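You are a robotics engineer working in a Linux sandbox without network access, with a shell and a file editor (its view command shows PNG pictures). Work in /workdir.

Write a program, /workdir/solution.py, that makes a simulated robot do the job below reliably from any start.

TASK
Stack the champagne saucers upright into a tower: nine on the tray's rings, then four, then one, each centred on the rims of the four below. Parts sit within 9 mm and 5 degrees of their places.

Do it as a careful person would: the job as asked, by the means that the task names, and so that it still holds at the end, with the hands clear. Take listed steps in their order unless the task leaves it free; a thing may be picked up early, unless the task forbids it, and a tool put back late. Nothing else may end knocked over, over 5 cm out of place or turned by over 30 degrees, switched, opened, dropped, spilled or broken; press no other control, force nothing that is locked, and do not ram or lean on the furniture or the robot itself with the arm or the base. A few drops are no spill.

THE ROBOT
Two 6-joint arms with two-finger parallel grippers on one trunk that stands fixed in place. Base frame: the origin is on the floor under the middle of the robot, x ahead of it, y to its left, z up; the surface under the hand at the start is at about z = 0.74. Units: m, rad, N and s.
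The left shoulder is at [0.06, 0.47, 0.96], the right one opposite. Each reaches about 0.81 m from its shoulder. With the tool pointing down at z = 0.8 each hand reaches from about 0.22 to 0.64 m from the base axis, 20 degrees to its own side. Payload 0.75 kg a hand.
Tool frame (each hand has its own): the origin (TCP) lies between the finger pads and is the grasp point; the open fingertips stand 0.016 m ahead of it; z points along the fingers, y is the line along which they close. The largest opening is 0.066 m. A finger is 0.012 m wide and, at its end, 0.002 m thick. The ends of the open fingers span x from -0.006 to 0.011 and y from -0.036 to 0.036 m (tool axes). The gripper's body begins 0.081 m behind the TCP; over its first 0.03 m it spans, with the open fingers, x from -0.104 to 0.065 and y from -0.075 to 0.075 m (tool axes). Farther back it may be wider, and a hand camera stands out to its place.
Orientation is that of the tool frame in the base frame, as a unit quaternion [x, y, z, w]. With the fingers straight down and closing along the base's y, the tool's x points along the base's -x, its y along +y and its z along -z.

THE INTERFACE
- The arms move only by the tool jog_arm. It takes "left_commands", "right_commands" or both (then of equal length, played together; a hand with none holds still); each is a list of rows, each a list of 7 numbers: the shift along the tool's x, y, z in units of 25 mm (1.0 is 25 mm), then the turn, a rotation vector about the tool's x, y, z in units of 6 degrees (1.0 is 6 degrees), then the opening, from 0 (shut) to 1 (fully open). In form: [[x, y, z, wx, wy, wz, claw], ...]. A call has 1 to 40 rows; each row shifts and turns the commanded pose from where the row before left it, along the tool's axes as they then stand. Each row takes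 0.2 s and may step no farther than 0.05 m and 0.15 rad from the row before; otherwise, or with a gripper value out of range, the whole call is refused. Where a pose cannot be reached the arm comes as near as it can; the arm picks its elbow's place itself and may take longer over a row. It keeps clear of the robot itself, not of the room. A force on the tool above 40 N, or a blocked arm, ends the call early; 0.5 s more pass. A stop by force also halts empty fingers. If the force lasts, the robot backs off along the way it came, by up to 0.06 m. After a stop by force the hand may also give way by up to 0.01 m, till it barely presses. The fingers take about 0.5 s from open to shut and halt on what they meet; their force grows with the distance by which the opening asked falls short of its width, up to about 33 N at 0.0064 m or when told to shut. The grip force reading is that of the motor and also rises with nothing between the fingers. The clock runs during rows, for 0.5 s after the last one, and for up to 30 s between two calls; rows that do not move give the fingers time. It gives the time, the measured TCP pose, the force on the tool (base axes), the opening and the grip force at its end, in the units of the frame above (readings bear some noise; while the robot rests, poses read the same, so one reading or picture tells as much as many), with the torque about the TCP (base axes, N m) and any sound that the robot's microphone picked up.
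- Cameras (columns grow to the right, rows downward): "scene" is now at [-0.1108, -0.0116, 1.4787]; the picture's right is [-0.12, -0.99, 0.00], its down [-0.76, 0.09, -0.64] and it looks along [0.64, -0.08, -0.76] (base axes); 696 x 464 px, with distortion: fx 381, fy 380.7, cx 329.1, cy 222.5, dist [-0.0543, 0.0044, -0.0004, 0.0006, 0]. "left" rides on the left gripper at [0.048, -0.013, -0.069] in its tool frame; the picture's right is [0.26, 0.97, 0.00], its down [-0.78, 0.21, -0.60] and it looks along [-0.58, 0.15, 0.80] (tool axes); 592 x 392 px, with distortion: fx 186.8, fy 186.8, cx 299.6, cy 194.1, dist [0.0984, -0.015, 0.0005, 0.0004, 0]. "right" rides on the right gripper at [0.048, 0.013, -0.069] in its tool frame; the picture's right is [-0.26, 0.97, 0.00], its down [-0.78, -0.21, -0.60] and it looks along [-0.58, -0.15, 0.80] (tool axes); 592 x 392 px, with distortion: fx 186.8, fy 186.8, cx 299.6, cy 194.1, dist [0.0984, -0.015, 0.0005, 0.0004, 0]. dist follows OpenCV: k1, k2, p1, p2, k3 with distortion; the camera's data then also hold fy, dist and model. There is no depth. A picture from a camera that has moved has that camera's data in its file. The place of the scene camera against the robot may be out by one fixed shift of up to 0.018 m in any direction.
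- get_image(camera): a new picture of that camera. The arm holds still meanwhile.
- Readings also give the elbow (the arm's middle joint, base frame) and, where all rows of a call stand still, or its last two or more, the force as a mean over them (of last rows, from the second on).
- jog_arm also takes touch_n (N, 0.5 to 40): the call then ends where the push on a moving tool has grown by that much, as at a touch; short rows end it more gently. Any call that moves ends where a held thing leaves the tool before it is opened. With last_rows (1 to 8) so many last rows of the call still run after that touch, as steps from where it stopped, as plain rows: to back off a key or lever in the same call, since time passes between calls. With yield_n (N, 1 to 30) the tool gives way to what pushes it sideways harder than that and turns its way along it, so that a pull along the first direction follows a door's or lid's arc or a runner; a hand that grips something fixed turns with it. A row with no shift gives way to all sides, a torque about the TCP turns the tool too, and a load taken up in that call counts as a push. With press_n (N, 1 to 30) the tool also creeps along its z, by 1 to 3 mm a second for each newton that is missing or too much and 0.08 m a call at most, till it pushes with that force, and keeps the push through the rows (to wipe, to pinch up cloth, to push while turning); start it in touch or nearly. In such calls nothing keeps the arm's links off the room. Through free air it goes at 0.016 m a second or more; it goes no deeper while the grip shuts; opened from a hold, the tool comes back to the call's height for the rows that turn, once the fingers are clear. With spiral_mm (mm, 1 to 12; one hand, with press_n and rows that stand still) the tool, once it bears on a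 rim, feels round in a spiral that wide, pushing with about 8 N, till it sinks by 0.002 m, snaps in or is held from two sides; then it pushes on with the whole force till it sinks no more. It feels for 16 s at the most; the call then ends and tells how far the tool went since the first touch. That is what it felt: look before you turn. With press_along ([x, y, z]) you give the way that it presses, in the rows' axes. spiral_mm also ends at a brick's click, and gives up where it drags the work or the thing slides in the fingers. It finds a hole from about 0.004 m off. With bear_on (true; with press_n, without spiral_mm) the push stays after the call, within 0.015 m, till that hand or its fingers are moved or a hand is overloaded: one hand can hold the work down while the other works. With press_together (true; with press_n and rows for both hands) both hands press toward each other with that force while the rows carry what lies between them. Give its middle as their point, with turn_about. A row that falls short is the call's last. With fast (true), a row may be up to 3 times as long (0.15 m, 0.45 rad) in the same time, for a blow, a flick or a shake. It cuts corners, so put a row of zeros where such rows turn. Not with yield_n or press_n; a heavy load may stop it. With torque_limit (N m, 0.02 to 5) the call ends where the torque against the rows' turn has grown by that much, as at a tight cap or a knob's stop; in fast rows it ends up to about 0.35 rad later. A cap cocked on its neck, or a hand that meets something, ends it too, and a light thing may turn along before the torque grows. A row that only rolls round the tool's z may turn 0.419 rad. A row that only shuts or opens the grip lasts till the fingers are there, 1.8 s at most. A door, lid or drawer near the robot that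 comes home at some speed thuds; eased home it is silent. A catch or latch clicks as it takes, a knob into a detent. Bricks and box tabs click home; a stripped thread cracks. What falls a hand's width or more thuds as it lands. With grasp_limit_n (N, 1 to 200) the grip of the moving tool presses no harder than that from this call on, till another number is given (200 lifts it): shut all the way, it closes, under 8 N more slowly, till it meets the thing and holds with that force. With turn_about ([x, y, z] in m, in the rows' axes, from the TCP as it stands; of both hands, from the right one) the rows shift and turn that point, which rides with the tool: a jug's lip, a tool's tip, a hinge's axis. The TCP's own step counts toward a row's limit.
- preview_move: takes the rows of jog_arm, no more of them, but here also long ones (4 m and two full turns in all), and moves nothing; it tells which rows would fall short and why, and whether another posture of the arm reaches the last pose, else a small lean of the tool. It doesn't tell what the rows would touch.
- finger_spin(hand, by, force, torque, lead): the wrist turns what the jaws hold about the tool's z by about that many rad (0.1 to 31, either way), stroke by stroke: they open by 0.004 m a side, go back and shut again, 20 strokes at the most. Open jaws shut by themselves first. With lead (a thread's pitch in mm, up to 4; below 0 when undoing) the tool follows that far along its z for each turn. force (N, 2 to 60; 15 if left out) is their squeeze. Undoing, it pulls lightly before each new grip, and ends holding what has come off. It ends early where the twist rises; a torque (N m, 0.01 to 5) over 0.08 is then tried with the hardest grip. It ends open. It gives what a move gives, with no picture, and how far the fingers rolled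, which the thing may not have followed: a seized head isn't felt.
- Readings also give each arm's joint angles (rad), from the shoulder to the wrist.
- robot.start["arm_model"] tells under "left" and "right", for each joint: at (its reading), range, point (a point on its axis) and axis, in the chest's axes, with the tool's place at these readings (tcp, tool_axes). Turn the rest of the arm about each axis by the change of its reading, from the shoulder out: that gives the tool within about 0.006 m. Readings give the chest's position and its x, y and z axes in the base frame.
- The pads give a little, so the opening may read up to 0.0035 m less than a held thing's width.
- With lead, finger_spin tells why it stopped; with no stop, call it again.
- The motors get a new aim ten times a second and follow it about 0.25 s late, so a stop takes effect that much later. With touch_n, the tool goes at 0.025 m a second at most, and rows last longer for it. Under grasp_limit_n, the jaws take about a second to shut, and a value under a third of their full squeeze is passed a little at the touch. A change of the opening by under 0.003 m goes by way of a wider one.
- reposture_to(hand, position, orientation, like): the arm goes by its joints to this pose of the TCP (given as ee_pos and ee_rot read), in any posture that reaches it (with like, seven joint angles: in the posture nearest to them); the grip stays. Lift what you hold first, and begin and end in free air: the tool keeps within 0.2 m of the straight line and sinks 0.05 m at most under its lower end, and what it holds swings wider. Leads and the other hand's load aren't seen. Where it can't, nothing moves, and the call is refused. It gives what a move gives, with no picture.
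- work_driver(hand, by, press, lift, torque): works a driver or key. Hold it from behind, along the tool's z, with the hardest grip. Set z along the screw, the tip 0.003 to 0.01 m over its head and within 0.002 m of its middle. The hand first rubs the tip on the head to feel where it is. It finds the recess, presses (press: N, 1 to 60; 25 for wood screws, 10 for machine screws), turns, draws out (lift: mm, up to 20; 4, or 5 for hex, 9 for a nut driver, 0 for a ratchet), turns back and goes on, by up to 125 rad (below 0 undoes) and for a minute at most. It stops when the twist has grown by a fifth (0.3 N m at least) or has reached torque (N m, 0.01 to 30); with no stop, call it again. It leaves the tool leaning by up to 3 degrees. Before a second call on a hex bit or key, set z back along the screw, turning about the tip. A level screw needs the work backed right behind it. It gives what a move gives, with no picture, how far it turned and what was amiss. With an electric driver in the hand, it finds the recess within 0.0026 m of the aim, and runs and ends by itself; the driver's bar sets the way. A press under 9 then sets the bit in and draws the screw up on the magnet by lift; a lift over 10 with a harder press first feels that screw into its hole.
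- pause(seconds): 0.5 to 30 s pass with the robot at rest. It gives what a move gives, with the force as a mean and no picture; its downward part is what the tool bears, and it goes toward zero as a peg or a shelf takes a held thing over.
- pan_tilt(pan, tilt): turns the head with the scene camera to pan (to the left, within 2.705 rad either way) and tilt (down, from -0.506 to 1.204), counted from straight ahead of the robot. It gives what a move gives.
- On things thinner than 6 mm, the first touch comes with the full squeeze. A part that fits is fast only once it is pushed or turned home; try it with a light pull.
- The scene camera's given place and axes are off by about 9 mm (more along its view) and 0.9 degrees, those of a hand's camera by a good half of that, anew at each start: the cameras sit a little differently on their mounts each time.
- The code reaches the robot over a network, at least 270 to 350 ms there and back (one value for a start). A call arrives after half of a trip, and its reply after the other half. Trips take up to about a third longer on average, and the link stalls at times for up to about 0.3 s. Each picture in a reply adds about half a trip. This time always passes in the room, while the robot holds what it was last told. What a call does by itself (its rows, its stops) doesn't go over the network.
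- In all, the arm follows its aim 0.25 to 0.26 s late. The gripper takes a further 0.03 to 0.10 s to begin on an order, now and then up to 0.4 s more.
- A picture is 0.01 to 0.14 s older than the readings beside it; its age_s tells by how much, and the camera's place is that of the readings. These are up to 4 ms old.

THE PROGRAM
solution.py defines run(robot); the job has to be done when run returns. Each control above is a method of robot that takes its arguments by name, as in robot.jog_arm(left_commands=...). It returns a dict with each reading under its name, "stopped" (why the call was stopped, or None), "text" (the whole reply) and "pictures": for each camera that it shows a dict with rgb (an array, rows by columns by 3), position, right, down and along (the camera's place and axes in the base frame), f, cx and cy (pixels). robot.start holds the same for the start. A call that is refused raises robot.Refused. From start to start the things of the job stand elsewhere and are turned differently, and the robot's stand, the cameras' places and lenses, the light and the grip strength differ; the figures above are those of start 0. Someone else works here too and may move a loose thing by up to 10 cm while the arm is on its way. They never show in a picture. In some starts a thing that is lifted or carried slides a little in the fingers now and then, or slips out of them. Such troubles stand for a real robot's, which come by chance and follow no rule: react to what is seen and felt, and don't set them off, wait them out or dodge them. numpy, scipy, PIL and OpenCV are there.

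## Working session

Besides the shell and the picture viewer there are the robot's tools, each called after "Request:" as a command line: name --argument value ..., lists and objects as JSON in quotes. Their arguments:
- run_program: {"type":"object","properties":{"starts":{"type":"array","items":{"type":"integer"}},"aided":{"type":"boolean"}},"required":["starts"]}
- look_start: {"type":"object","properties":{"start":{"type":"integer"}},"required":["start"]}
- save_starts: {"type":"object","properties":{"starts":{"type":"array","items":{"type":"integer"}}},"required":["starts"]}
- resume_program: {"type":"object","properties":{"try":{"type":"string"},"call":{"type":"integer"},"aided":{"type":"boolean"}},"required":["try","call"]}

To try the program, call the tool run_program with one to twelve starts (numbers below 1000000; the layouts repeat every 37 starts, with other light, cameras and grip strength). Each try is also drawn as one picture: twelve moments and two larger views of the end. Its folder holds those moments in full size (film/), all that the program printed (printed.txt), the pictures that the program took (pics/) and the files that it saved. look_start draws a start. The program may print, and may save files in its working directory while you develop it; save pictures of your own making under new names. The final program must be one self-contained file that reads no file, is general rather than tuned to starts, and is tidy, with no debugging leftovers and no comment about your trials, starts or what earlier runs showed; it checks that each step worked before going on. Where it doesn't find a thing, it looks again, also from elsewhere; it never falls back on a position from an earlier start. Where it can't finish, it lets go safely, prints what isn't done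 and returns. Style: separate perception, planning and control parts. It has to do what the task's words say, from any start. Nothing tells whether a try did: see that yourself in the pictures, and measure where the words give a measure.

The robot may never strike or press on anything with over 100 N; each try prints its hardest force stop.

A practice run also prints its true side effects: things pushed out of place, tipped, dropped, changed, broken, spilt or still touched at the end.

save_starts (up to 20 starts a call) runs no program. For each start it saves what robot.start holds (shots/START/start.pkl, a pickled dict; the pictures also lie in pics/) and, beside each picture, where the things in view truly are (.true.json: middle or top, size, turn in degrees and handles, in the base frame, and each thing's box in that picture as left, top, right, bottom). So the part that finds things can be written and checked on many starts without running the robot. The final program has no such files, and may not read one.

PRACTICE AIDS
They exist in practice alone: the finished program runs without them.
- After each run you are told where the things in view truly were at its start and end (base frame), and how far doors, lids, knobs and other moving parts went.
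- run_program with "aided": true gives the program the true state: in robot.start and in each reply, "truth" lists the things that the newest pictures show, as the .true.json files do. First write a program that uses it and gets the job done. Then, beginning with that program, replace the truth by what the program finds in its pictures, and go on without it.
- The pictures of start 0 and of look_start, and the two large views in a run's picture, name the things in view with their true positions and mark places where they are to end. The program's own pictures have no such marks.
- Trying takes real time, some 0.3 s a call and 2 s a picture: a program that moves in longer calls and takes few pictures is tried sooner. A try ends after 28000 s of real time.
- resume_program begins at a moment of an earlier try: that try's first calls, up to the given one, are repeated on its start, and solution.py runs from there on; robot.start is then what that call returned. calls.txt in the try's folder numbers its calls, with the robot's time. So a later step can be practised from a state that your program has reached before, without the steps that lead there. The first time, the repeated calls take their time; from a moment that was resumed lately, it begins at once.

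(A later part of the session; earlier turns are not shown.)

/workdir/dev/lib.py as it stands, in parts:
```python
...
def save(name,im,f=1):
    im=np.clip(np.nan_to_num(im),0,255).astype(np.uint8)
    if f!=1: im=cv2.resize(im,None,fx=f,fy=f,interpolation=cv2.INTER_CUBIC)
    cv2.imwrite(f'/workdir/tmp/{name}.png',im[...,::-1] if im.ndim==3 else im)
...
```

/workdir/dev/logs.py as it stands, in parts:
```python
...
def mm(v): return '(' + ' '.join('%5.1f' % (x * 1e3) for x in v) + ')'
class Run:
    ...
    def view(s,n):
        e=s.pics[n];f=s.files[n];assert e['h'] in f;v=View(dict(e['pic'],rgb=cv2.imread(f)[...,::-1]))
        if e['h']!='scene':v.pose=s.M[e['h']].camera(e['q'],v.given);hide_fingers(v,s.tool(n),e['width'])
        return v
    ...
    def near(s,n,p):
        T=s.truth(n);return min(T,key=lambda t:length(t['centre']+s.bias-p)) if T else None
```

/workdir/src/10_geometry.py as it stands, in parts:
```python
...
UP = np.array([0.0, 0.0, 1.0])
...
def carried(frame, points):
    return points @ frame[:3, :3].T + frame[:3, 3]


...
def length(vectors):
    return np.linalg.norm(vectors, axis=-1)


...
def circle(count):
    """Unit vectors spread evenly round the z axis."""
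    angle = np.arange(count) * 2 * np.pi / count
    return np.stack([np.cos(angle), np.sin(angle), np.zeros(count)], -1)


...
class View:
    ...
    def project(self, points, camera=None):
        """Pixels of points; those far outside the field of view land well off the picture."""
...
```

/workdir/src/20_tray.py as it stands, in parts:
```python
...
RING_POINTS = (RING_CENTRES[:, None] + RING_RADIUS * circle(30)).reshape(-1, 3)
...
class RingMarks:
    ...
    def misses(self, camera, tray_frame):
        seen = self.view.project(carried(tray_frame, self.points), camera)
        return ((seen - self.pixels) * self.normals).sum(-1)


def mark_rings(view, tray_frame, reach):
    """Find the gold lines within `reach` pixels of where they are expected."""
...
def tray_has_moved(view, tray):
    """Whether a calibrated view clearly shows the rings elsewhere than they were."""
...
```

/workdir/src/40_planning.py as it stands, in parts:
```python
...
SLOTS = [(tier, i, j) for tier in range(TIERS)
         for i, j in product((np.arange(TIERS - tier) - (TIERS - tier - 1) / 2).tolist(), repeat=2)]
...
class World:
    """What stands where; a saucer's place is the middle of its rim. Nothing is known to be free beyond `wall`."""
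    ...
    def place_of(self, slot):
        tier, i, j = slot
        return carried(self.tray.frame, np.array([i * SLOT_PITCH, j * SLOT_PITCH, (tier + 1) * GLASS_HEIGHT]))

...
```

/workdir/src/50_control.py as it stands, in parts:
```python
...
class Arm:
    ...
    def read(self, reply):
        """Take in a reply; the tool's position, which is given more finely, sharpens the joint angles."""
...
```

```bash
cd /workdir && cat src/30_glass.py src/50_control.py; cat dev/tail.py
```

```text
# ======================================================================================
# Perception: a saucer's outline, matched against the edges of a picture
# ======================================================================================

BOWL = np.array([(0.041, 0.0), (0.0396, -0.0155), (0.0337, -0.0275), (0.023, -0.0365), (0.012, -0.0421)])
STEM_RADIUS = 0.0055
CLEAR_OUTLINE = 0.4
CLEAR_RIM = 0.24
FOOT_TOP = -0.099
SAUCER_POINTS = np.vstack([radius * circle(16) + z * UP for radius, z in
                           ((0.041, 0), (0.038, -0.02), (0.025, -0.038), (FOOT_RADIUS, -GLASS_HEIGHT))])
FINGER = np.array([(x * half, y, z) for z, half, faces in ((0.016, 0.004, (0.0, 0.002)), (0.0, 0.009, (0.001, 0.010)),
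                                                           (-0.05, 0.027, (0.004, 0.030)))
                   for x in (-1, 1) for y in faces])


def edge_maps(rgb, directions):
    """How well each pixel shows an edge or a thin line (0 to 1), for each of some directions across it."""
    image = np.log(rgb + 30)
    u, v = np.meshgrid(*[np.arange(-7, 8)] * 2)
    strengths = []
    for angle in np.arange(directions) * np.pi / directions:
        across, along = u * np.cos(angle) + v * np.sin(angle), v * np.cos(angle) - u * np.sin(angle)
        bell = np.exp(-(across ** 2 + (along / 2.8) ** 2) / 2)
        step, line = across * bell, (across ** 2 - np.average(across ** 2, weights=bell)) * bell
        power = sum(cv2.filter2D(image, -1, kernel / np.abs(kernel).sum()) ** 2 for kernel in (step, line))
        strengths.append(np.sqrt(power[..., 0] + power[..., 1] + power[..., 2]))
    strengths = np.array(strengths)
    noise, strongest = np.median(strengths[:, ::4, ::4]) + 1e-3, strengths.max(0)
    rival = np.maximum(*[share * cv2.dilate(strongest, cv2.getStructuringElement(cv2.MORPH_ELLIPSE, (size, size)))
                         for share, size in ((1.0, 5), (0.4, 11))])
    return np.maximum(strengths - noise, 0) / (rival + 1.5 * noise)


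class Edges:
    """The edges of a view."""

    DIRECTIONS = 16

    def __init__(self, view):
        self.view = view
        self.maps = {0: edge_maps(view.rgb, self.DIRECTIONS)}

    def softened(self, blur):
        if blur not in self.maps:
            self.maps[blur] = np.array([cv2.GaussianBlur(m, (0, 0), blur) for m in self.maps[0]])
        return self.maps[blur]

    def along(self, points, tangents, blur=0):
        """The evidence at points of curves; NaN where they are out of sight."""
        pixels, normals = self.view.normals(points, tangents)
        turn = np.rint(np.arctan2(normals[..., 1], normals[..., 0]) * self.DIRECTIONS / np.pi).astype(int)
        height, width = self.view.hidden.shape
        x, y = np.clip(pixels[..., 0], 0, width - 1.001), np.clip(pixels[..., 1], 0, height - 1.001)
        column, row = x.astype(int), y.astype(int)
        seen = ~self.view.hidden[row, column] & (x == pixels[..., 0]) & (y == pixels[..., 1])
        flat, at = self.softened(blur).ravel(), (turn % self.DIRECTIONS * height + row) * width + column
        x, y = x - column, y - row
        value = ((flat[at] * (1 - x) + flat[at + 1] * x) * (1 - y)
                 + (flat[at + width] * (1 - x) + flat[at + width + 1] * x) * y)
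        return np.where(seen, value, np.nan)


def outline(eye):
    """What is seen of a saucer from `eye`: rim, bowl, stem and foot, each as points, tangents and weights.

    All is in the saucer's frame, whose origin is the middle of the rim."""
    look = unit(-eye - 0.015 * UP)
    sideways = unit(np.cross(UP, eye))
    axes = np.array([sideways, np.cross(look, sideways), look]).T

    def flat(points):
        local = (points - eye) @ axes
        return np.float32(local[:, :2] / local[:, 2:] * length(eye))

    def spacing(points, tangents):
        return length(flat(points + 1e-3 * tangents) - flat(points)) / 1e-3

    def beside_bowl(points):
        return np.array([cv2.pointPolygonTest(flat_hull, (float(x), float(y)), True) < -0.0015 for x, y in flat(points)])

    rings = (BOWL[:, 0, None, None] * circle(72) + BOWL[:, 1, None, None] * UP).reshape(-1, 3)
    hull = rings[cv2.convexHull(flat(rings), returnPoints=False)[:, 0]]
    flat_hull, sides = flat(hull), np.roll(hull, -1, axis=0) - hull
    ends = np.cumsum(length(flat(hull + sides) - flat_hull))
    place = np.interp(np.arange(0, ends[-1], 0.004), np.r_[0, ends], np.arange(len(hull) + 1))
    index = place.astype(int)
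    contour, contour_tangents = hull[index] + (place - index)[:, None] * sides[index], unit(sides[index])

    rim, foot = circle(56), circle(44)
    steepness = np.clip((eye[2] / length(eye) - 0.1) / 0.2, 0, 1)
    rim_weights = np.where(rim @ eye > RIM_RADIUS, 1, steepness) * np.minimum(spacing(RIM_RADIUS * rim, np.cross(UP, rim)), 1)
    stem = np.vstack([np.outer(np.linspace(-0.048, -0.084, 10), UP) + sign * STEM_RADIUS * sideways for sign in (-1, 1)])
    foot_points = FOOT_RADIUS * foot + FOOT_TOP * UP
    return [(RIM_RADIUS * rim, np.cross(UP, rim), rim_weights),
            (contour, contour_tangents, 1.0 * (contour[:, 2] < -0.002)),
            (stem, np.tile(UP, (len(stem), 1)), 0.7 * beside_bowl(stem)),
            (foot_points, np.cross(UP, foot), 1.0 * beside_bowl(foot_points))]


def outline_evidence(edges, parts, candidates, blur=0):
    """The evidence at the points of an outline for candidate poses of the saucer, and the points' weights."""
    points, tangents, weights = (np.concatenate(column) for column in zip(*parts))
    turns, used = candidates[:, :3, :3].transpose(0, 2, 1), weights > 0
    return edges.along(points[used] @ turns + candidates[:, None, :3, 3], tangents[used] @ turns, blur), weights[used]


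def outline_in(view, saucer):
    return outline(carried(inverse(saucer), view.pose[:3, 3]))


def moved_about(saucer, pivot, changes):
    """Poses of a saucer after shifts and turns (rows of six) in the axes of `pivot`."""
    motions = np.tile(np.eye(4), (len(changes), 1, 1))
    motions[:, :3, :3], motions[:, :3, 3] = Rotation.from_rotvec(changes[:, 3:]).as_matrix(), changes[:, :3]
    return pivot @ motions @ inverse(pivot) @ saucer


def fit_outline(edges, saucer, pivot, spread, count=1500):
    """Search the saucer's pose by annealed sampling. `spread` is its uncertainty along and about the pivot's axes."""
    random, spread = np.random.default_rng(0), np.asarray(spread, float)
    draws, best = random.normal(size=(2 * count, 6)) * (spread > 0), saucer
    for blur, jitter in ((3, 0.35), (3, 0.25), (2, 0.18), (2, 0.12), (1, 0.08), (1, 0.05), (0, 0.03), (0, 0.015), (0, 0)):
        candidates = moved_about(saucer, pivot, draws * spread)
        values, weights = outline_evidence(edges, outline_in(edges.view, best), candidates, blur)
        scores = np.nan_to_num(values - 0.2) @ weights - 0.25 * (draws ** 2).sum(1)
        order = np.argsort(-scores)[:count // 20]
        best, parents = candidates[order[0]], draws[order]
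        pairs = random.integers(len(parents), size=(3, count))
        draws = np.vstack([parents, parents[pairs[0]] + 0.4 * (parents[pairs[1]] - parents[pairs[2]])
                           + jitter * random.normal(size=(count, 6)) * (spread > 0)])
    return best, scores.max()


def rim_map(view, grid):
    """For each point of a level grid: the evidence for a rim round it, and how far the view may be trusted there."""
    pixels = view.project(grid).astype(np.float32)
    top = cv2.remap(view.rgb, pixels, None, cv2.INTER_LINEAR, borderMode=cv2.BORDER_REPLICATE)
    seen = cv2.remap(np.float32(~view.hidden), pixels, None, cv2.INTER_NEAREST)
    maps = edge_maps(top, 8) * seen
    radius = RIM_RADIUS / (grid[1, 0, 0] - grid[0, 0, 0])
    u, v = np.meshgrid(*[np.arange(-int(radius) - 3, int(radius) + 4)] * 2)
    ring = np.exp(-(np.hypot(u, v) - radius) ** 2 / 2)
    ring /= ring.sum()
    turn = np.rint(np.arctan2(v, u) * 8 / np.pi) % 8
    share = cv2.filter2D(seen, -1, ring)
    arcs = np.array([cv2.filter2D(maps[k] - maps[(k + 4) % 8], -1, 8 * ring * (turn == k)) for k in range(8)])
    evidence = np.sort(arcs, axis=0)[:6].mean(0)
    rays = view.pose[:3, 3] - grid
    sharpness = view.focal[0] * rays[..., 2] / length(rays) ** 2
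    steep = np.clip((rays[..., 2] / length(rays) - 0.35) / 0.3, 0, 1)
    return evidence / np.maximum(share, 0.3), np.clip(2 * share - 1, 0, 1) * steep * np.clip(sharpness / 500, 0, 1)


def hide(view, points):
    """Leave out of a view the part that a convex thing with these corners covers."""
    pixels = view.project(points)
    pixels = np.rint(pixels[pixels[:, 0] > -999]).astype(np.int32)
    if len(pixels) > 2:
        mask = cv2.fillConvexPoly(np.zeros(view.hidden.shape, np.uint8), cv2.convexHull(pixels), 1)
        view.hidden |= cv2.dilate(mask, np.ones((9, 9))) > 0


def hide_fingers(view, tool, opening):
    for sign in (-1, 1):
        corners = (FINGER + [0, opening / 2, 0]) * [1, sign, 1]
        hide(view, carried(tool, np.linspace(corners[:, None], corners[None], 8).reshape(-1, 3)))


def find_saucers(views, tray, stacked):
    """The rims of the saucers that stand on the table, the clearest first, each with its evidence."""
    grid = level_grid((0.48, 0.0), 0.62, 0.002, RIM_LEVEL)[130:-130]
    total, weight = 0.0, 0.1
    for view in views:
        hide(view, carried(tray.frame, RING_CENTRES * TRAY_HALF / RING_PITCH + (TRAY_EDGE_Z - MAT_Z) * UP))
        for rim in stacked:
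            hide(view, rim + SAUCER_POINTS)
        evidence, trust = rim_map(view, grid)
        total, weight = total + evidence * trust, weight + trust
    scores, found = total / weight, []
    scores[np.abs(carried(inverse(tray.frame), grid)[..., :2]).max(-1) < TRAY_HALF + 0.015] = 0
    while scores.max() > 0.1:
        rim = grid[np.unravel_index(scores.argmax(), scores.shape)]
        found.append((rim, scores.max()))
        scores[length(grid - rim) < 0.072] = 0
    return found


def evidence_for(edges, saucer):
    """The mean evidence along the outline of a saucer at this pose."""
    (values,), weights = outline_evidence(edges, outline_in(edges.view, saucer), saucer[None])
    return np.nan_to_num(values) @ weights / max(np.isfinite(values) @ weights, 25)


def see_standing(edges, rim, reach):
    """The rim of the upright saucer within about `reach` of where it is expected, or None."""
    saucer, _ = fit_outline(edges, pose(rim), pose(rim), [reach / 2, reach / 2, 0.001, 0, 0, 0], 400)
    return np.r_[saucer[:2, 3], rim[2]] if evidence_for(edges, saucer) > CLEAR_OUTLINE else None


def see_held(edges, tool, hold):
    """The tool's pose in the frame of the held saucer, which may have slid since it was `hold`."""
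    saucer = tool @ inverse(hold)
    pinch, spread = pose(carried(tool, 0.01 * UP), saucer[:3, :3]), np.array([0.001, 0, 0.004, 0.07, 0.07, 0.13])
    best, best_score = fit_outline(edges, saucer, pinch, 0.15 * spread)
    for looseness in (1, 2):
        other, score = fit_outline(edges, saucer, pinch, looseness * spread)
        if score > best_score + 1.0:
            best, best_score = other, score
        if evidence_for(edges, best) > CLEAR_OUTLINE + 0.08:
            break
    if evidence_for(edges, best) < CLEAR_OUTLINE:
        return hold
    seen = inverse(best) @ tool
    return pose(axes=rot_z(np.arctan2(hold[1, 1], hold[0, 1]) - np.arctan2(seen[1, 1], seen[0, 1]))) @ seen


# ======================================================================================
# Control: one arm with its gripper and camera
# ======================================================================================

FULL_OPENING = 0.066


class Slack:
    """How far waist, shoulder and elbow rest off their aim under friction and weight, for each way they moved."""

    PER_METRE = {1: np.array([0, 0.025, 0.08]), -1: np.array([0, 0.088, 0.1])}

    def __init__(self, chain):
        self.chain = chain
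        self.base = {1: np.array([-0.0036, 0.0015, -0.016]), -1: np.array([0.0044, 0.0168, -0.0093])}

    def expected(self, q, sign):
        hand, elbow = carried(self.chain.forward(q), -0.1 * UP), self.chain.elbow(q)
        upper, lower = np.array([elbow - self.chain.shoulder, hand - elbow]) @ rot_z(q[0])[:, 0]
        return self.base[sign] + self.PER_METRE[sign] * [0, upper, lower]

    def learn(self, q, headings, found):
        for sign, base in self.base.items():
            base += 0.4 * (headings == sign) * np.clip(found - self.expected(q, sign), -0.01, 0.01)


class Arm:
    """Moves an arm to joint angles, and keeps track of where it has got to."""

    def __init__(self, robot, side):
        self.robot, self.side = robot, side
        self.model = ArmModel(Chain(side, robot.start))
        self.slack = Slack(self.model.chain)
        self.opening = FULL_OPENING
        self.aim = parked_joints(self.model.chain)
        park = self.model.chain.forward(self.aim)
        self.read(robot.reposture_to(hand=side, position=park[:3, 3].tolist(),
                                     orientation=Rotation.from_matrix(park[:3, :3]).as_quat().tolist()))

    @property
    def tool(self):
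        return self.model.tool(self.q)

    @property
    def holds_something(self):
        return self.opening == 0 and 0.0004 < self.width < 0.009

    def read(self, reply):
        """Take in a reply; the tool's position, which is given more finely, sharpens the joint angles."""
        chain = self.model.chain
        q = chain.from_reading(reply[f"{self.side}_joint angles"])
        position, slopes = jacobian(lambda angles: chain.forward(angles)[:3, 3], q)
        miss = reply[f"{self.side}_ee_pos"] - position
        self.q = q + np.linalg.solve(slopes.T @ slopes + np.eye(6) / 16, slopes.T @ miss)
        self.width = reply[f"{self.side}_width"]
        if reply["stopped"]:
            self.aim = self.q
            raise Surprise(reply["stopped"])

    def steering(self, shift=(0, 0, 0)):
        """Joint angles that put the tool where it is, plus a shift, with the wrist at its aim.

        The wrist's own small errors are not chased: the three big joints make up for them."""
        slopes = jacobian(lambda angles: self.model.tool(angles)[:3, 3], self.q)[1]
        change = np.linalg.solve(slopes[:, :3], slopes[:, 3:] @ (self.q - self.aim)[3:] + shift)
        return np.r_[self.q[:3] + change, self.aim[3:]]

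    def send(self, aims):
        """Command these joint angles, a row each, or more where a step is too long."""
        forward, rows = self.model.chain.forward, []
        for aim in aims:
            step = inverse(forward(self.aim)) @ forward(aim)
            parts = int(max(length(step[:3, 3]) / 0.047, length(rotation_vector(step[:3, :3])) / 0.14)) + 1
            tools = [forward(q) for q in np.linspace(self.aim, aim, parts + 1)]
            for step in (inverse(a) @ b for a, b in zip(tools, tools[1:])):
                rows.append(np.r_[step[:3, 3] / 0.025, np.degrees(rotation_vector(step[:3, :3])) / 6,
                                  self.opening / FULL_OPENING].tolist())
            self.aim = aim
        for first in range(0, len(rows), 40):
            self.read(self.robot.jog_arm(**{f"{self.side}_commands": rows[first:first + 40]}))

    def follow(self, way, pace=0.035):
        """Go through a list of joint angles, about `pace` metres a row, starting and ending gently."""
        corners = np.array([self.steering(), *way])
        steps = np.diff(corners, axis=0)
        spans = np.maximum(length(steps[:, :3] * [0.5, 0.5, 0.4]), np.abs(steps[:, 3:]).max(1) * 0.3) / pace
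        marks = np.r_[0, np.cumsum(spans + 1e-6)]
        count = int(np.ceil(marks[-1])) + (2 if marks[-1] > 1 else 0)
        strides = np.minimum(np.minimum(np.arange(1, count + 1), np.arange(count, 0, -1)), 3)
        headings = np.sign(steps[:, :3]) * (np.abs(steps[:, :3]) > 0.0015)
        aims, slack = [], (corners[0] - self.aim)[:3]
        for moment in np.cumsum(strides) / strides.sum() * marks[-1]:
            q = np.array([np.interp(moment, marks, column) for column in corners.T])
            heading = headings[min(np.searchsorted(marks, moment), len(way)) - 1]
            slack = np.select([heading > 0, heading < 0], [self.slack.expected(q, 1), self.slack.expected(q, -1)], slack)
            aims.append(q - np.r_[slack, 0, 0, 0])
        self.send(aims)
        self.slack.learn(self.q, headings[-1], (self.steering() - self.aim)[:3])

    def settle(self, q, point, tolerance, pace=0.01, tries=3):
        """Go to joint angles, and correct till a point on the tool is within the tolerance along x, y and z.

        Gives the way that is left."""
        wanted = carried(self.model.tool(q), point)
        for _ in range(tries):
            self.follow([q], pace)
            miss = wanted - carried(self.tool, point)
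            if length(miss / tolerance) < 1:
                break
            q = self.steering(np.clip(miss, -0.008, 0.008))
        return miss

    def set_opening(self, opening, rows=2):
        self.opening = opening
        self.send([self.aim] * rows)

    def look(self):
        view = View(self.robot.get_image(camera=self.side)["pictures"][self.side])
        view.pose = self.model.camera(self.q, view.given)
        hide_fingers(view, self.tool, self.width)
        return view


# ---- development logging
import pickle, sys, time, traceback, copy
np.set_printoptions(precision=4, suppress=True, linewidth=200)
LOG = []
class Spy:
    def __init__(s, r): s.r = r; s.start = r.start; s.Refused = r.Refused; s.n = 0; s.last = r.start; s.truth = None
    def __getattr__(s, name):
        def call(**kw):
            d = getattr(s.r, name)(**kw); s.n += 1
            if d.get('truth'): s.truth = d['truth']
            if 'time_s' in d: s.last = d
            e = dict(k=name, n=s.n, by=callers(), truth=d.get('truth'), t=d.get('time_s'))
            if name == 'get_image':
                c = kw['camera']; e['h'] = c; e['pic'] = {k: v for k, v in d['pictures'][c].items() if k != 'rgb'}
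                if JOB and c != 'scene': a = JOB[0].arms[c]; e.update(q=a.q, width=a.width, hold=JOB[0].mover.hold, errors=a.model.errors)
            else:
                e['reply'] = {k: v for k, v in d.items() if k not in ('truth', 'pictures', 'text')}
                if d.get('stopped') or 'short' in d.get('text', ''): print('TEXT', s.n, d['text'][:300].split('time_s')[0])
            LOG.append(e); return d
        return call
JOB = []; SPY = []
def callers():
    f = sys._getframe(2); L = []
    while f and f.f_code.co_name != 'run':
        if f.f_code.co_name not in ('wrapped', 'send', 'call'): L.append(f.f_code.co_name)
        f = f.f_back
    return L[::-1]
def true_near(p):
    T = [t for t in (SPY[0].truth or []) if 'saucer' in t['name']]
    return min(T, key=lambda t: length(np.array(t['centre']) - p)) if T else None
def after(owner, name, fn):
    old = owner[name] if isinstance(owner, dict) else getattr(owner, name)
    def wrapped(*a, **k):
        r = old(*a, **k); fn(r, *a, **k); return r
    if isinstance(owner, dict): owner[name] = wrapped
    else: setattr(owner, name, wrapped)
def note(k, **kw): LOG.append(dict(k=k, n=SPY[0].n, **kw))
def mm(v): return '(' + ' '.join('%.1f' % (x * 1e3) for x in v) + ')'
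after(Arm, 'follow', lambda r, a, way, *_, **k: note('follow', h=a.side, way=way, q=a.q, aim=a.aim, held=JOB[0].mover.hold is not None))
after(Job, 'find_tray', lambda r, j, *a: note('cal', errors={h: m.errors for h, m in j.models.items()}, tray=vars(j.world.tray).copy()))
after(globals(), 'find_saucers', lambda r, *a: (note('survey', found=r), print('survey', SPY[0].n, ' '.join('%.0f' % (100*s) for _, s in r[max(0,len(SLOTS)-len(a[2])-2):len(SLOTS)-len(a[2])+1]))))
after(globals(), 'see_standing', lambda r, e, rim, *a: note('standing', rim=rim, seen=r, ev=None if r is None else evidence_for(e, pose(r))))
after(Job, 'check_hold', lambda r, j, *a: note('held', hold=j.mover.hold, saucer=j.arm.tool @ inverse(j.mover.hold)))
after(Planner, 'next_move', lambda r, *a: r and note('move', rim=r[0], grip=(r[1].side, r[1].sign, r[1].lean), slot=r[2]))
def placed(r, j, p, *a):
    slot = min(SLOTS, key=lambda s: length(j.world.place_of(s) - p)); note('put', slot=slot, place=p, seen=j.world.stacked.get(slot))
    print('%d:%.0f' % (SPY[0].n, length((j.world.stacked.get(slot, p) - p)[:2]) * 1e3), end=' ')
after(Job, 'confirm', placed)
after(Job, 'inspect', lambda r, j, t: print('[' + ' '.join('%.0f' % (1e3 * j.world.offset(s)) for s in SLOTS if s[0] == t) + ']', end=' '))
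after(Planner, 'correction', lambda r, *a: r and (print('FIX', r[2], end=' '), note('move', rim=r[0], grip=(r[1].side, r[1].sign, r[1].lean), slot=r[2])))
_init = Job.__init__
def _job(j, robot): _init(j, robot); JOB[:] = [j]
Job.__init__ = _job
_run = run
def run(robot):
    t0 = time.time(); SPY[:] = [Spy(robot)]; LOG.clear(); JOB.clear()
    LOG.append(dict(k='start', n=0, start={k: v for k, v in robot.start.items() if k != 'pictures'}))
    try: _run(SPY[0])
    except Exception: print(traceback.format_exc()[-1500:])
    finally:
        pickle.dump(LOG, open('log.pkl', 'wb')); print('real %.0f cpu %.0f calls %d sim %.0f' % (time.time() - t0, time.process_time(), SPY[0].n, SPY[0].last['time_s']))
```

```bash
cd /workdir && cat dev/logs.py dev/lib.py dev/sub.py; ls dev; ls; cat dev/mock.py
```

```text
exec(open('/workdir/dev/lib.py').read())
import os,re,warnings;warnings.simplefilter('ignore')
def mm(v): return '(' + ' '.join('%5.1f' % (x * 1e3) for x in v) + ')'
class Run:
    def __init__(s,name):
        s.dir=glob.glob(f'/workdir/runs/*{name}')[0];s.L=pickle.load(open(s.dir+'/log.pkl','rb'));s.start=s.L[0]['start']
        s.M={h:ArmModel(Chain(h,s.start)) for h in SIDES}
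        c=[e for e in s.L if e['k']=='cal']
        if c:
            s.tray=Tray(**c[0]['tray'])
            for h in SIDES:s.M[h].errors=c[0]['errors'][h]
        s.n=int(s.dir.split('start')[1]);_,c,yaw=truth(s.n);s.true_tray=Tray(*c,(yaw+np.pi/4)%(np.pi/2)-np.pi/4)
        if hasattr(s,'tray'):s.bias=np.r_[s.tray.x-c[0],s.tray.y-c[1],0]
        s.pics={e['n']:e for e in s.L if e['k']=='get_image'}
        s.files=dict(zip(sorted(s.pics),sorted([f for f in glob.glob(s.dir+'/pics/*.png') if '/000_' not in f],key=lambda f:int(os.path.basename(f).split('_')[0]))))
    def view(s,n):
        e=s.pics[n];f=s.files[n];assert e['h'] in f;v=View(dict(e['pic'],rgb=cv2.imread(f)[...,::-1]))
        if e['h']!='scene':v.pose=s.M[e['h']].camera(e['q'],v.given);hide_fingers(v,s.tool(n),e['width'])
        return v
    def tool(s,n):e=s.pics[n];return s.M[e['h']].tool(e['q'])
    def truth(s,n):
        return [t for t in ([e['truth'] for e in s.L if e['n']<=n and e.get('truth')] or [[]])[-1] if 'saucer' in t['name']]
    def near(s,n,p):
        T=s.truth(n);return min(T,key=lambda t:length(t['centre']+s.bias-p)) if T else None
import glob,pickle,json,time,sys
for _f in sorted(glob.glob('/workdir/src/[0-9]*.py')): exec(compile(open(_f).read(),_f,'exec'))
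np.set_printoptions(precision=4,suppress=True,linewidth=200)
def truth(s):
    T={}
    for c in ['scene','left','right']:
        for t in json.load(open(f'/workdir/shots/{s%37}/pics/000_{c}.true.json'))['things']:
            T[(t['name'],tuple(t['centre']))]=t
    g=[t for t in T.values() if 'saucer' in t['name']]
    tr=[t for t in T.values() if 'tray' in t['name']][0]
    return np.array([t['centre'][:2] for t in g]),np.array(tr['centre'][:2]),np.radians(tr['yaw'])
def start(s): return pickle.load(open(f'/workdir/shots/{s}/start.pkl','rb'))
def save(name,im,f=1):
    im=np.clip(np.nan_to_num(im),0,255).astype(np.uint8)
    if f!=1: im=cv2.resize(im,None,fx=f,fy=f,interpolation=cv2.INTER_CUBIC)
    cv2.imwrite(f'/workdir/tmp/{name}.png',im[...,::-1] if im.ndim==3 else im)
def srgb(v,P):
    uv=v.project(P).astype(np.float32);return cv2.remap(v.rgb,uv[...,0],uv[...,1],cv2.INTER_CUBIC)
def tile(L,n):
    L=list(L)+[np.zeros_like(L[0])]*(-len(L)%n);return np.vstack([np.hstack(L[i:i+n]) for i in range(0,len(L),n)])
def draw(v,G,f=3,box=(60,0,532,260),gain=1.3):
    im=cv2.resize(v.rgb[box[1]:box[3],box[0]:box[2]]*gain,None,fx=f,fy=f,interpolation=cv2.INTER_CUBIC)
    for g in (G if isinstance(G,list) else [G]):
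      for (P,_,w),col in zip(outline(carried(inverse(g),v.pose[:3,3])),[(0,255,0),(255,0,255),(255,0,0),(0,255,255)]):
        for p in v.project(carried(g,P[w>0])): cv2.circle(im,tuple(int(round(x)) for x in((p-box[:2]+.5)*f-.5)),2 if f>2 else 1,col,-1)
    return im
def tilt(G): return np.degrees(np.arccos(min(1,G[2,2])))
def sub(p,pairs):
    s=open(p).read()
    for a,b in pairs:
        if isinstance(a,tuple):
            i=s.index(a[0]);j=s.index(a[1],i) if a[1] else len(s);s=s[:i]+b+s[j:]
        else:
            assert a in s,a
            s=s.replace(a,b)
    open(p,'w').write(s)
a1.py
a2.py
a3.py
a4.py
a5.py
a6.py
a7.py
b1.py
b2.py
b3.py
b4.py
b5.py
b6.py
base.py
c1.py
c2.py
cal.pkl
common.py
d1.py
d2.py
d3.py
d4.py
d5.py
d6.py
d7.py
e1.py
e2.py
e3.py
e4.py
e5.py
e6.py
e7.py
e8.py
f1.py
jrig.py
kin.py
lib.py
logs.py
mock.py
old_glass.py
plot.py
probe.py
probe2.py
ringfit.py
sub.py
tail.py
views.pkl
build.sh
dev
pics
runs
shots
solution.py
src
start0
tmp
exec(open('/workdir/dev/lib.py').read())
import traceback,os
DISTURB=os.environ.get('D')
class Mock:
    class Refused(Exception):pass
    def __init__(s,n):
        s.n=n;s.moved=None;s.start=start(n%37);s.C={h:Chain(h,s.start) for h in SIDES};s.cmd={};s.q={};s.w={h:.066 for h in SIDES};s.rows=s.calls=s.pics=0;s.worst=(1,);s.maxx=0
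        G,c,yaw=truth(n);s.G=[np.r_[p,.84] for p in G];s.tray=Tray(*c,(yaw+np.pi/4)%(np.pi/2)-np.pi/4);s.held=None;s.rng=np.random.default_rng(n);s.job=None;s.picks=0;s.when=s.rng.integers(14) if DISTURB else -1;s.wall=np.ceil((max(g[0] for g in s.G)+.045)*20)/20
    def pan_tilt(s,**k):return s.reply()
    def disturb(s,rim):
        if s.picks!=s.when or rim[2]>.842:return
        s.when=-1;g=min(s.G,key=lambda g:length(g-rim));y=[a[1] for a in truth(s.n)[0]]
        for _ in range(99):
            a=s.rng.uniform(0,7);p=g+s.rng.uniform(.03,.1)*np.array([np.cos(a),np.sin(a),0])
            if all(o is g or length(o-p)>.088 for o in s.G) and np.abs(p[:2]-[s.tray.x,s.tray.y]).max()>.185 and s.wall-.46<p[0]<s.wall-.045 and min(y)-.04<p[1]<max(y)+.04:g[:]=p;s.moved=p.round(3);return
    def reply(s):
        d={'stopped':None,'text':''};s.calls+=1
        for h,q in s.q.items():
            a=np.zeros(7);a[Chain.REAL_JOINTS]=q*s.C[h].signs;d[h+'_joint angles']=a.round(3);d[h+'_ee_pos']=s.C[h].forward(q)[:3,3];d[h+'_width']=s.w[h]
        return d
    def reposture_to(s,hand,position,orientation):
        s.cmd[hand]=pose(position,Rotation.from_quat(orientation).as_matrix());s.q[hand]=s.C[hand].backward(s.cmd[hand]);return s.reply()
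    def jog_arm(s,**k):
        h='left' if 'left_commands' in k else 'right';R=k[h+'_commands'];assert 0<len(R)<=40
        for r in R:
            r=np.array(r);assert length(r[:3])<=2 and length(r[3:6])*np.radians(6)<=.15
            s.cmd[h]=s.cmd[h]@pose(r[:3]*.025,rotation(r[3:6]*np.radians(6)));c=s.C[h].backward(s.cmd[h]);s.rows+=1
            assert np.abs(c-s.q[h]).max()<.6,(c,s.q[h])
            s.q[h]=np.clip(s.q[h],c+np.array([-6,3,0,-3,-3,-9])/1e3,c+np.array([5,30,22,3,4,3])/1e3);T=s.C[h].forward(s.q[h])
            if r[6]==0 and s.held is None:
                i=int(np.argmin([length(g-T[:3,3]) for g in s.G]));g=s.G.pop(i);s.picks+=1;P=pose(T[:3,3])
                s.held=inverse(P@pose(axes=rotation(s.rng.normal(size=3)*[.04,.04,.1]))@inverse(P)@pose(g))@T
            if r[6]>0 and s.held is not None:s.G.append((T@inverse(s.held))[:3,3]);s.held=None
            s.w[h]=max(r[6]*.066,.004)
            if s.job:
                G=[g for g in s.G if not(s.held is None and length(g-T[:3,3])<.06)]
                sp=Space(s.job.models[h],G,9,.7);c=sp.clearance(s.q[h],s.held if s.held is not None and sys._getframe(3).f_code.co_name=='travel' else None)
                s.worst=min(s.worst,(round(c,4),s.calls,sys._getframe(3).f_code.co_name));s.maxx=max(s.maxx,carried(T,BODY_POINTS)[:,0].max())
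        return s.reply()
R=None
class V: pass
def look(a):R.pics+=1;return V()
Arm.look=look;Job.scene_view=lambda j,p:V();tray_has_moved=lambda *a:None;Edges=lambda v:v
match_rings=lambda *a:(R.tray,1);register_on_rings=lambda *a:1;calibrate=lambda m,s,t:(t,[.1])
find_saucers=lambda v,t,st:[(g+R.rng.normal(size=3)*[.002,.002,0],.4) for g in R.G if g[2]<.843]
def see_standing(e,rim,reach):
    R.disturb(rim)
    g=min(R.G,key=lambda g:length(g-rim));return np.r_[g[:2],rim[2]] if length(g-rim)<reach*1.5 else None
def see_held(e,tool,hold):
    seen=R.held;turn=np.arctan2(hold[1,1],hold[0,1])-np.arctan2(seen[1,1],seen[0,1]);return pose(axes=rot_z(turn))@seen
if __name__=='__main__':
  for n in map(int,sys.argv[1:]):
    R=Mock(n);t=time.time()
    try:
        J=Job(R);R.job=J;J.build();J.mover.park()
    except Exception:print(traceback.format_exc()[-600:])
    e=[min(length(g-J.world.place_of(s)) for g in R.G) for s in SLOTS]
    print(n,'stacked',len(J.world.stacked),'err %.1f'%(max(e)*1e3),'moved',R.moved,'calls',R.calls,'rows',R.rows,'pics',R.pics,'worst',R.worst,'maxx %.3f wall %.3f'%(R.maxx,J.world.wall),round(time.time()-t),flush=True)
```

```bash
cd /workdir && ls runs | tail -30 && cat runs/*013_start11/printed.txt | head -40 && cat dev/d1.py dev/e8.py dev/d6.py
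```

```text
005_start0
006_start0
006_start1
006_start2
007_start0
008_start0
009_start0
010_start0
011_start0
011_start1
012_start2
012_start3
012_start4
012_start5
012_start6
012_start7
012_start8
012_start9
013_start10
013_start11
013_start16
013_start17
013_start20
013_start21
013_start24
013_start29
013_start31
013_start33
013_start34
013_start36
survey 41 37 35 18
62:1 81:1 100:0 119:0 139:1 159:1 178:2 198:1 220:1 [2 4 0 3 1 5 1 2 1] FIX (0, 0.0, 1.0) 241:1 260:0 281:1 While carrying: the tray has been moved
302:134 Looking again: the saucer had to be put back
Looking again: the tray's rings were not seen well
Looking again: the tray's rings were not seen well
Looking again: the tray's rings were not seen well
Looking again: the tray's rings were not seen well
Looking again: the tray's rings were not seen well
Looking again: the tray's rings were not seen well
Looking again: the tray's rings were not seen well
Looking again: the tray's rings were not seen well
Looking again: the tray's rings were not seen well
Looking again: the tray's rings were not seen well
Looking again: the tray's rings were not seen well
Looking again: the tray's rings were not seen well
Looking again: the tray's rings were not seen well
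Giving up: too many steps went wrong
Not done; slots (tier, row, column) still empty: (1, -0.5, -0.5) (1, -0.5, 0.5) (2, 0.0, 0.0)
real 2477 cpu 149 calls 612 sim 1505
exec(open('/workdir/dev/logs.py').read())
R=Run(sys.argv[1]);print(R.tray,R.true_tray)
for e in R.L:
    if e['k']=='move':print('MOVE',e['n'],e['rim'][:2],e['grip'][:2],round(np.degrees(e['grip'][2])),e['slot']);g=Grip(*e['grip'])
    if e['k']=='standing':
        t=R.near(e['n'],e['rim']-.05*UP);c=t['centre']+R.bias
        print('  stand',e['n'],'exp',mm((e['rim']-c)[:2]),*(['None'] if e['seen'] is None else ['err',mm((e['seen']-c)[:2]),np.round(e["ev"],2)]))
    if e['k']=='held':
        G=e['saucer'];c=carried(G,-.05*UP);t=R.near(e['n'],c);H=inverse(e['hold']);up=H[:3,2];tip=carried(e['hold'],.016*UP)
        print('  held ',e['n'],'err',mm(c-t['centre']-R.bias),'tilt %.1f/%d'%(tilt(G),t['tilt']),'beta %.1f lean %.1f'%(np.degrees(np.arcsin(-up[1]*g.sign)),np.degrees(np.arctan2(-up[0],-up[2]))),'tip',mm(tip),'w',R.pics[e['n']]['width'])
exec(open('/workdir/dev/logs.py').read())
rows=[]
for name in sys.argv[1:]:
  R=Run(name);F={e['n']:e for e in R.L if e['k']=='follow'};by={e['n']:e['by'] for e in R.L if 'by' in e}
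  for e in R.L:
    if e['k']=='held':hold=e['hold'];hn=e['n']
    if e['k']=='put':
        n=max(k for k in by if k<e['n'] and 'set_opening' in by[k]);p=e['place']-.05*UP;f=F[n-1];G=R.M[f['h']].tool(f['q'])@inverse(hold)
        T=[R.near(k,p) for k in(n-1,n,n+1)];E=[t['centre']+R.bias-p for t in T]
        rows.append((name,n,carried(G,-.05*UP)-p,E,T[0]['tilt'],n-1-hn,e['slot'][0]))
for k,f in(('model',lambda r:r[2]),('true before',lambda r:r[3][0]),('open',lambda r:r[3][1]),('lifted',lambda r:r[3][2]),('open-before',lambda r:r[3][1]-r[3][0]),('lift-open',lambda r:r[3][2]-r[3][1]),('true-model',lambda r:r[3][0]-r[2])):
    E=np.array([f(r) for r in rows]);print(k,np.percentile(length(E[:,:2]),[50,90,99,100]).round(4)*1e3,'z',np.percentile(E[:,2],[0,10,50,90,100]).round(4)*1e3)
for r in sorted(rows,key=lambda r:-length(r[3][2][:2]))[:12]:print(r[0],r[1],'tier',r[6],'model',mm(r[2]),'true',*map(mm,r[3]),'tilt',r[4],'moves',r[5])
exec(open('/workdir/dev/logs.py').read())
R=Run(sys.argv[1]);out=[]
for n in map(int,sys.argv[2:]):
    v=R.view(n);G=[e['saucer'] if e['k']=='held' else pose(e['seen'] if e['seen'] is not None else e['rim']) for e in R.L if e['n']==n and e['k'] in('held','standing')]
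    im=draw(v,G[-1:],1.5,(0,0,592,300));cv2.putText(im,str(n),(5,25),0,.8,(255,0,0),2);out.append(im)
save('a',tile(out,2))
```

```bash
cd /workdir && cat > dev/g1.py <<'E'
exec(open('/workdir/dev/logs.py').read())
R=Run('013_start11')
ns=[n for n,e in R.pics.items() if 281<n<303 and 'check_hold' in e['by']];print(ns)
out=[]
for n in ns:
    v=R.view(n);m=tray_has_moved(v,R.tray);a=(np.abs(mark_rings(v,R.tray.frame,3).misses(v.pose,R.tray.frame))<1.5).sum();print(n,m,a)
    if m:
        im=cv2.resize(v.rgb,None,fx=2,fy=2)
        for p in v.project(carried(R.tray.frame,RING_POINTS)):cv2.circle(im,tuple(int(x*2) for x in p),1,(255,0,0),-1)
        save('a',im)
E
python dev/g1.py
```

```text
[289, 291, 293, 297]
289 True 22
291 False 24
293 False 32
297 False 28
```

View /workdir/tmp/a.png

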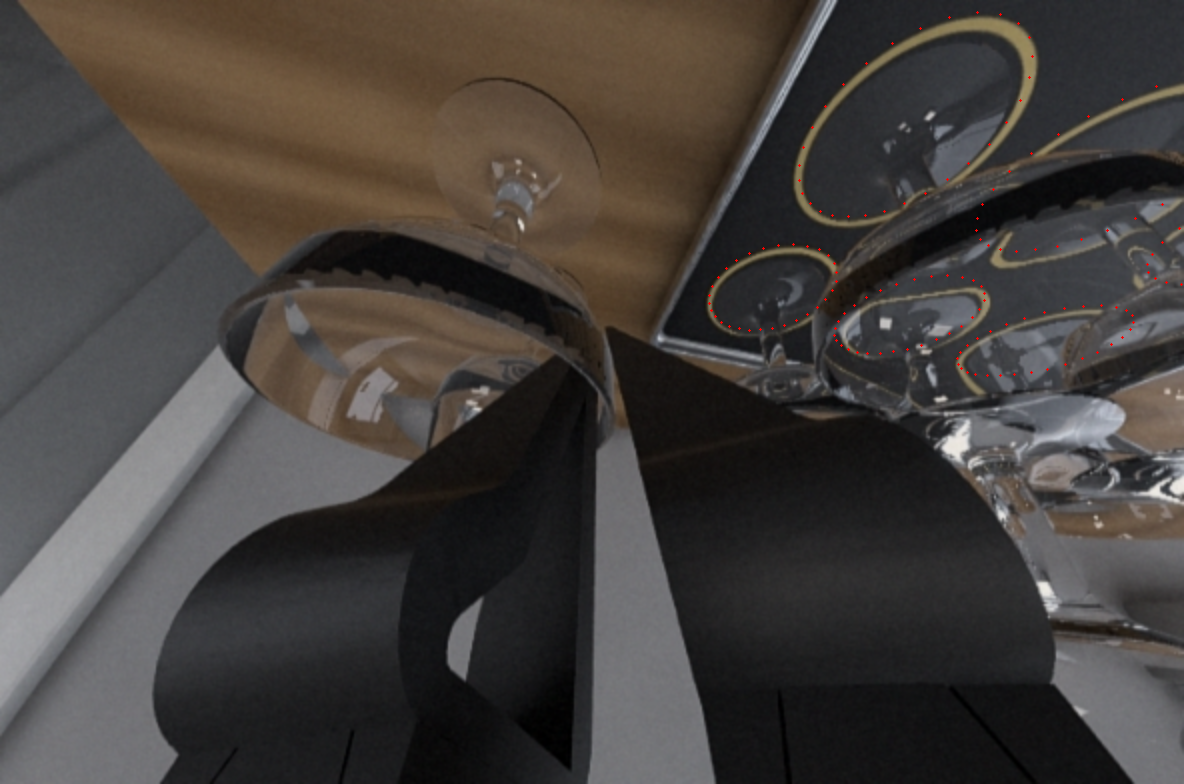

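```bash
cd /workdir && cat > dev/g2.py <<'E'
exec(open('/workdir/dev/logs.py').read())
A={'inspect':[], 'confirm':[], 'pick':[]}
for d in sorted(glob.glob('/workdir/runs/013*')):
  R=Run(os.path.basename(d));W=World(R.tray,1);Wt=World(R.true_tray,1)
  last=None
  for e in R.L:
    if e['k']=='standing' and e['n'] in R.pics:
        by=R.pics[e['n']]['by'];k=next((k for k in A if k in by),None)
        if e['seen'] is None:
            if k=='inspect':print('   unseen',R.n,e['n'],e['rim'])
            continue
        t=R.near(e['n'],e['rim']-.05*UP);c=np.array(t['centre'])
        s=min(SLOTS,key=lambda s:length(W.place_of(s)-e['rim']))
        off_seen=(e['seen']-W.place_of(s))[:2];off_true=(c-Wt.place_of(s))[:2]
        if k!='pick':A[k].append((R.n,e['n'],s,off_seen,off_true,e['ev']))
for k in('confirm','inspect'):
  for tier in range(3):
    X=[a for a in A[k] if a[2][0]==tier and length(a[3])<.02]
    E=np.array([a[3]-a[4] for a in X]);T=np.array([a[4] for a in X])
    print(k,tier,len(X),'err',np.percentile(length(E),[50,90,99,100]).round(4)*1e3,'mean',mm(E.mean(0)),'true off',np.percentile(length(T),[50,90,99,100]).round(4)*1e3)
import itertools
for key,g in itertools.groupby(A['inspect'],key=lambda a:a[:2]):
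    g=list(g);print(key,'tier',g[0][2][0],' '.join('%.0f,%.0f'%tuple((a[3]-a[4])*1e3) for a in g),'| true',' '.join('%.0f'%(length(a[4])*1e3) for a in g))
print([ (a[0],a[1],mm(a[3]),mm(a[4])) for a in A['confirm'] if max(length(a[3]),length(a[4]))>.0045])
E
python dev/g2.py
```

```text
   unseen 16 219 [ 0.3138 -0.0149  0.845 ]
   unseen 21 223 [ 0.5148 -0.0235  0.845 ]
   unseen 29 219 [ 0.3555 -0.0809  0.845 ]
   unseen 34 220 [ 0.3905 -0.0376  0.845 ]
confirm 0 126 err [1.  2.1 2.7 3.9] mean (  0.1   0.1) true off [1.7 3.4 5.5 5.8]
confirm 1 48 err [1.2 2.2 2.8 2.9] mean (  0.5   0.4) true off [1.3 2.5 4.5 5.4]
confirm 2 11 err [1.8 2.9 3.1 3.1] mean (  0.8   0.6) true off [2.  3.  3.5 3.6]
inspect 0 108 err [1.7 4.  7.  7. ] mean ( -0.5   0.5) true off [1.7 3.1 4.2 4.3]
inspect 1 44 err [1.4 2.3 3.1 3.3] mean ( -0.2  -0.2) true off [1.4 2.5 3.5 3.5]
inspect 2 11 err [2.  3.4 3.4 3.4] mean ( -0.2   0.6) true off [2.  3.  3.5 3.6]
(10, 226) tier 0 1,0 -1,0 0,-0 -3,3 0,-0 2,-1 -1,1 -0,-2 -5,-4 | true 2 2 2 1 2 1 1 2 3
(10, 369) tier 1 1,0 1,1 2,-1 1,0 | true 1 1 2 1
(10, 394) tier 2 1,-1 | true 1
(11, 222) tier 0 0,4 -0,2 -1,0 1,-2 -1,2 3,-4 -2,0 -2,2 2,-0 | true 2 2 1 1 1 2 2 1 1
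(16, 219) tier 0 1,-1 -0,0 -1,-1 -1,0 -1,-1 -4,3 0,2 -2,1 | true 1 2 3 1 2 4 3 3
(16, 222) tier 0 1,0 | true 1
(16, 324) tier 1 1,-1 -1,1 2,1 0,2 | true 2 1 2 1
(16, 347) tier 2 -2,1 | true 4
(17, 219) tier 0 -0,-0 0,2 -0,-0 -1,-0 -1,1 -3,-2 -2,3 -2,1 -3,1 | true 2 1 2 1 1 3 1 2 2
(17, 319) tier 1 -3,1 -2,-1 -1,-2 -0,-2 | true 0 0 1 2
(17, 342) tier 2 -2,3 | true 1
(20, 238) tier 0 1,3 1,4 -1,2 1,1 -1,-1 -0,0 1,2 -1,2 -3,1 | true 3 4 1 2 1 1 2 2 3
(20, 341) tier 1 -2,0 -0,1 2,-0 1,1 | true 4 0 2 2
(20, 382) tier 2 0,-0 | true 2
(21, 223) tier 0 2,1 1,5 -3,0 -3,1 -1,-1 -0,0 -1,0 -1,1 | true 2 1 2 3 0 4 2 1
(21, 226) tier 0 -1,-3 | true 1
(21, 372) tier 1 -1,-2 -2,0 -0,-1 -2,-1 | true 1 2 3 2
(21, 395) tier 2 -1,3 | true 3
(24, 226) tier 0 -0,-1 0,1 7,0 2,1 0,0 5,-1 -7,1 -0,-0 -1,0 | true 2 1 3 0 1 1 2 3 1
(24, 351) tier 1 0,-1 -1,-1 0,-1 1,-0 | true 1 1 1 3
(24, 374) tier 2 2,0 | true 2
(29, 219) tier 0 1,-2 -0,0 -2,3 -0,-1 -0,1 1,2 0,-0 -2,-1 | true 4 4 2 1 2 2 1 2
(29, 223) tier 0 3,0 | true 2
(29, 329) tier 1 2,-1 0,-0 1,0 1,0 | true 1 0 1 2
(29, 351) tier 2 2,0 | true 1
(31, 223) tier 0 -0,1 -0,3 -1,-1 -0,1 -1,2 -0,0 -3,3 -0,-1 0,1 | true 2 4 3 2 1 3 1 2 2
(31, 306) tier 1 -1,-1 -0,1 -0,-1 -0,1 | true 2 2 1 0
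(31, 328) tier 2 -1,0 | true 1
(33, 245) tier 0 -1,3 1,2 3,-6 0,1 -3,1 0,2 -4,1 -3,-1 -1,1 | true 3 3 1 1 1 3 2 2 1
(33, 346) tier 1 -3,-0 -0,-0 -1,-1 0,-1 | true 3 1 2 2
(33, 368) tier 2 -3,2 | true 2
(34, 220) tier 0 -0,-1 -2,1 -1,1 -1,0 0,-2 -0,1 -1,-0 -0,-1 | true 2 1 1 1 1 1 1 1
(34, 223) tier 0 1,0 | true 3
(34, 303) tier 1 -0,-1 -1,-1 -1,-0 -1,-0 | true 1 0 1 1
(34, 325) tier 2 0,-1 | true 1
(36, 249) tier 0 2,2 -1,0 0,1 -1,4 -0,-0 2,-1 -4,4 -1,1 -1,-0 | true 2 1 4 1 1 3 1 2 2
(36, 394) tier 1 -2,-0 -1,2 1,1 2,2 | true 1 0 1 1
(36, 417) tier 2 -0,-0 | true 2
[(10, 247, '( -1.5   0.7)', '( -5.4   1.7)'), (10, 328, '(  1.0   5.7)', '(  0.7   5.3)'), (11, 302, '( 16.5 -134.8)', '( 12.0 -134.8)'), (21, 248, '(  3.8  -2.7)', '(  3.4  -2.4)'), (33, 144, '(  3.1  -7.3)', '(  3.0  -5.0)'), (36, 121, '(  4.3  -1.3)', '(  2.5  -1.7)'), (36, 292, '(  2.3  -4.3)', '(  2.5  -4.3)')]
```

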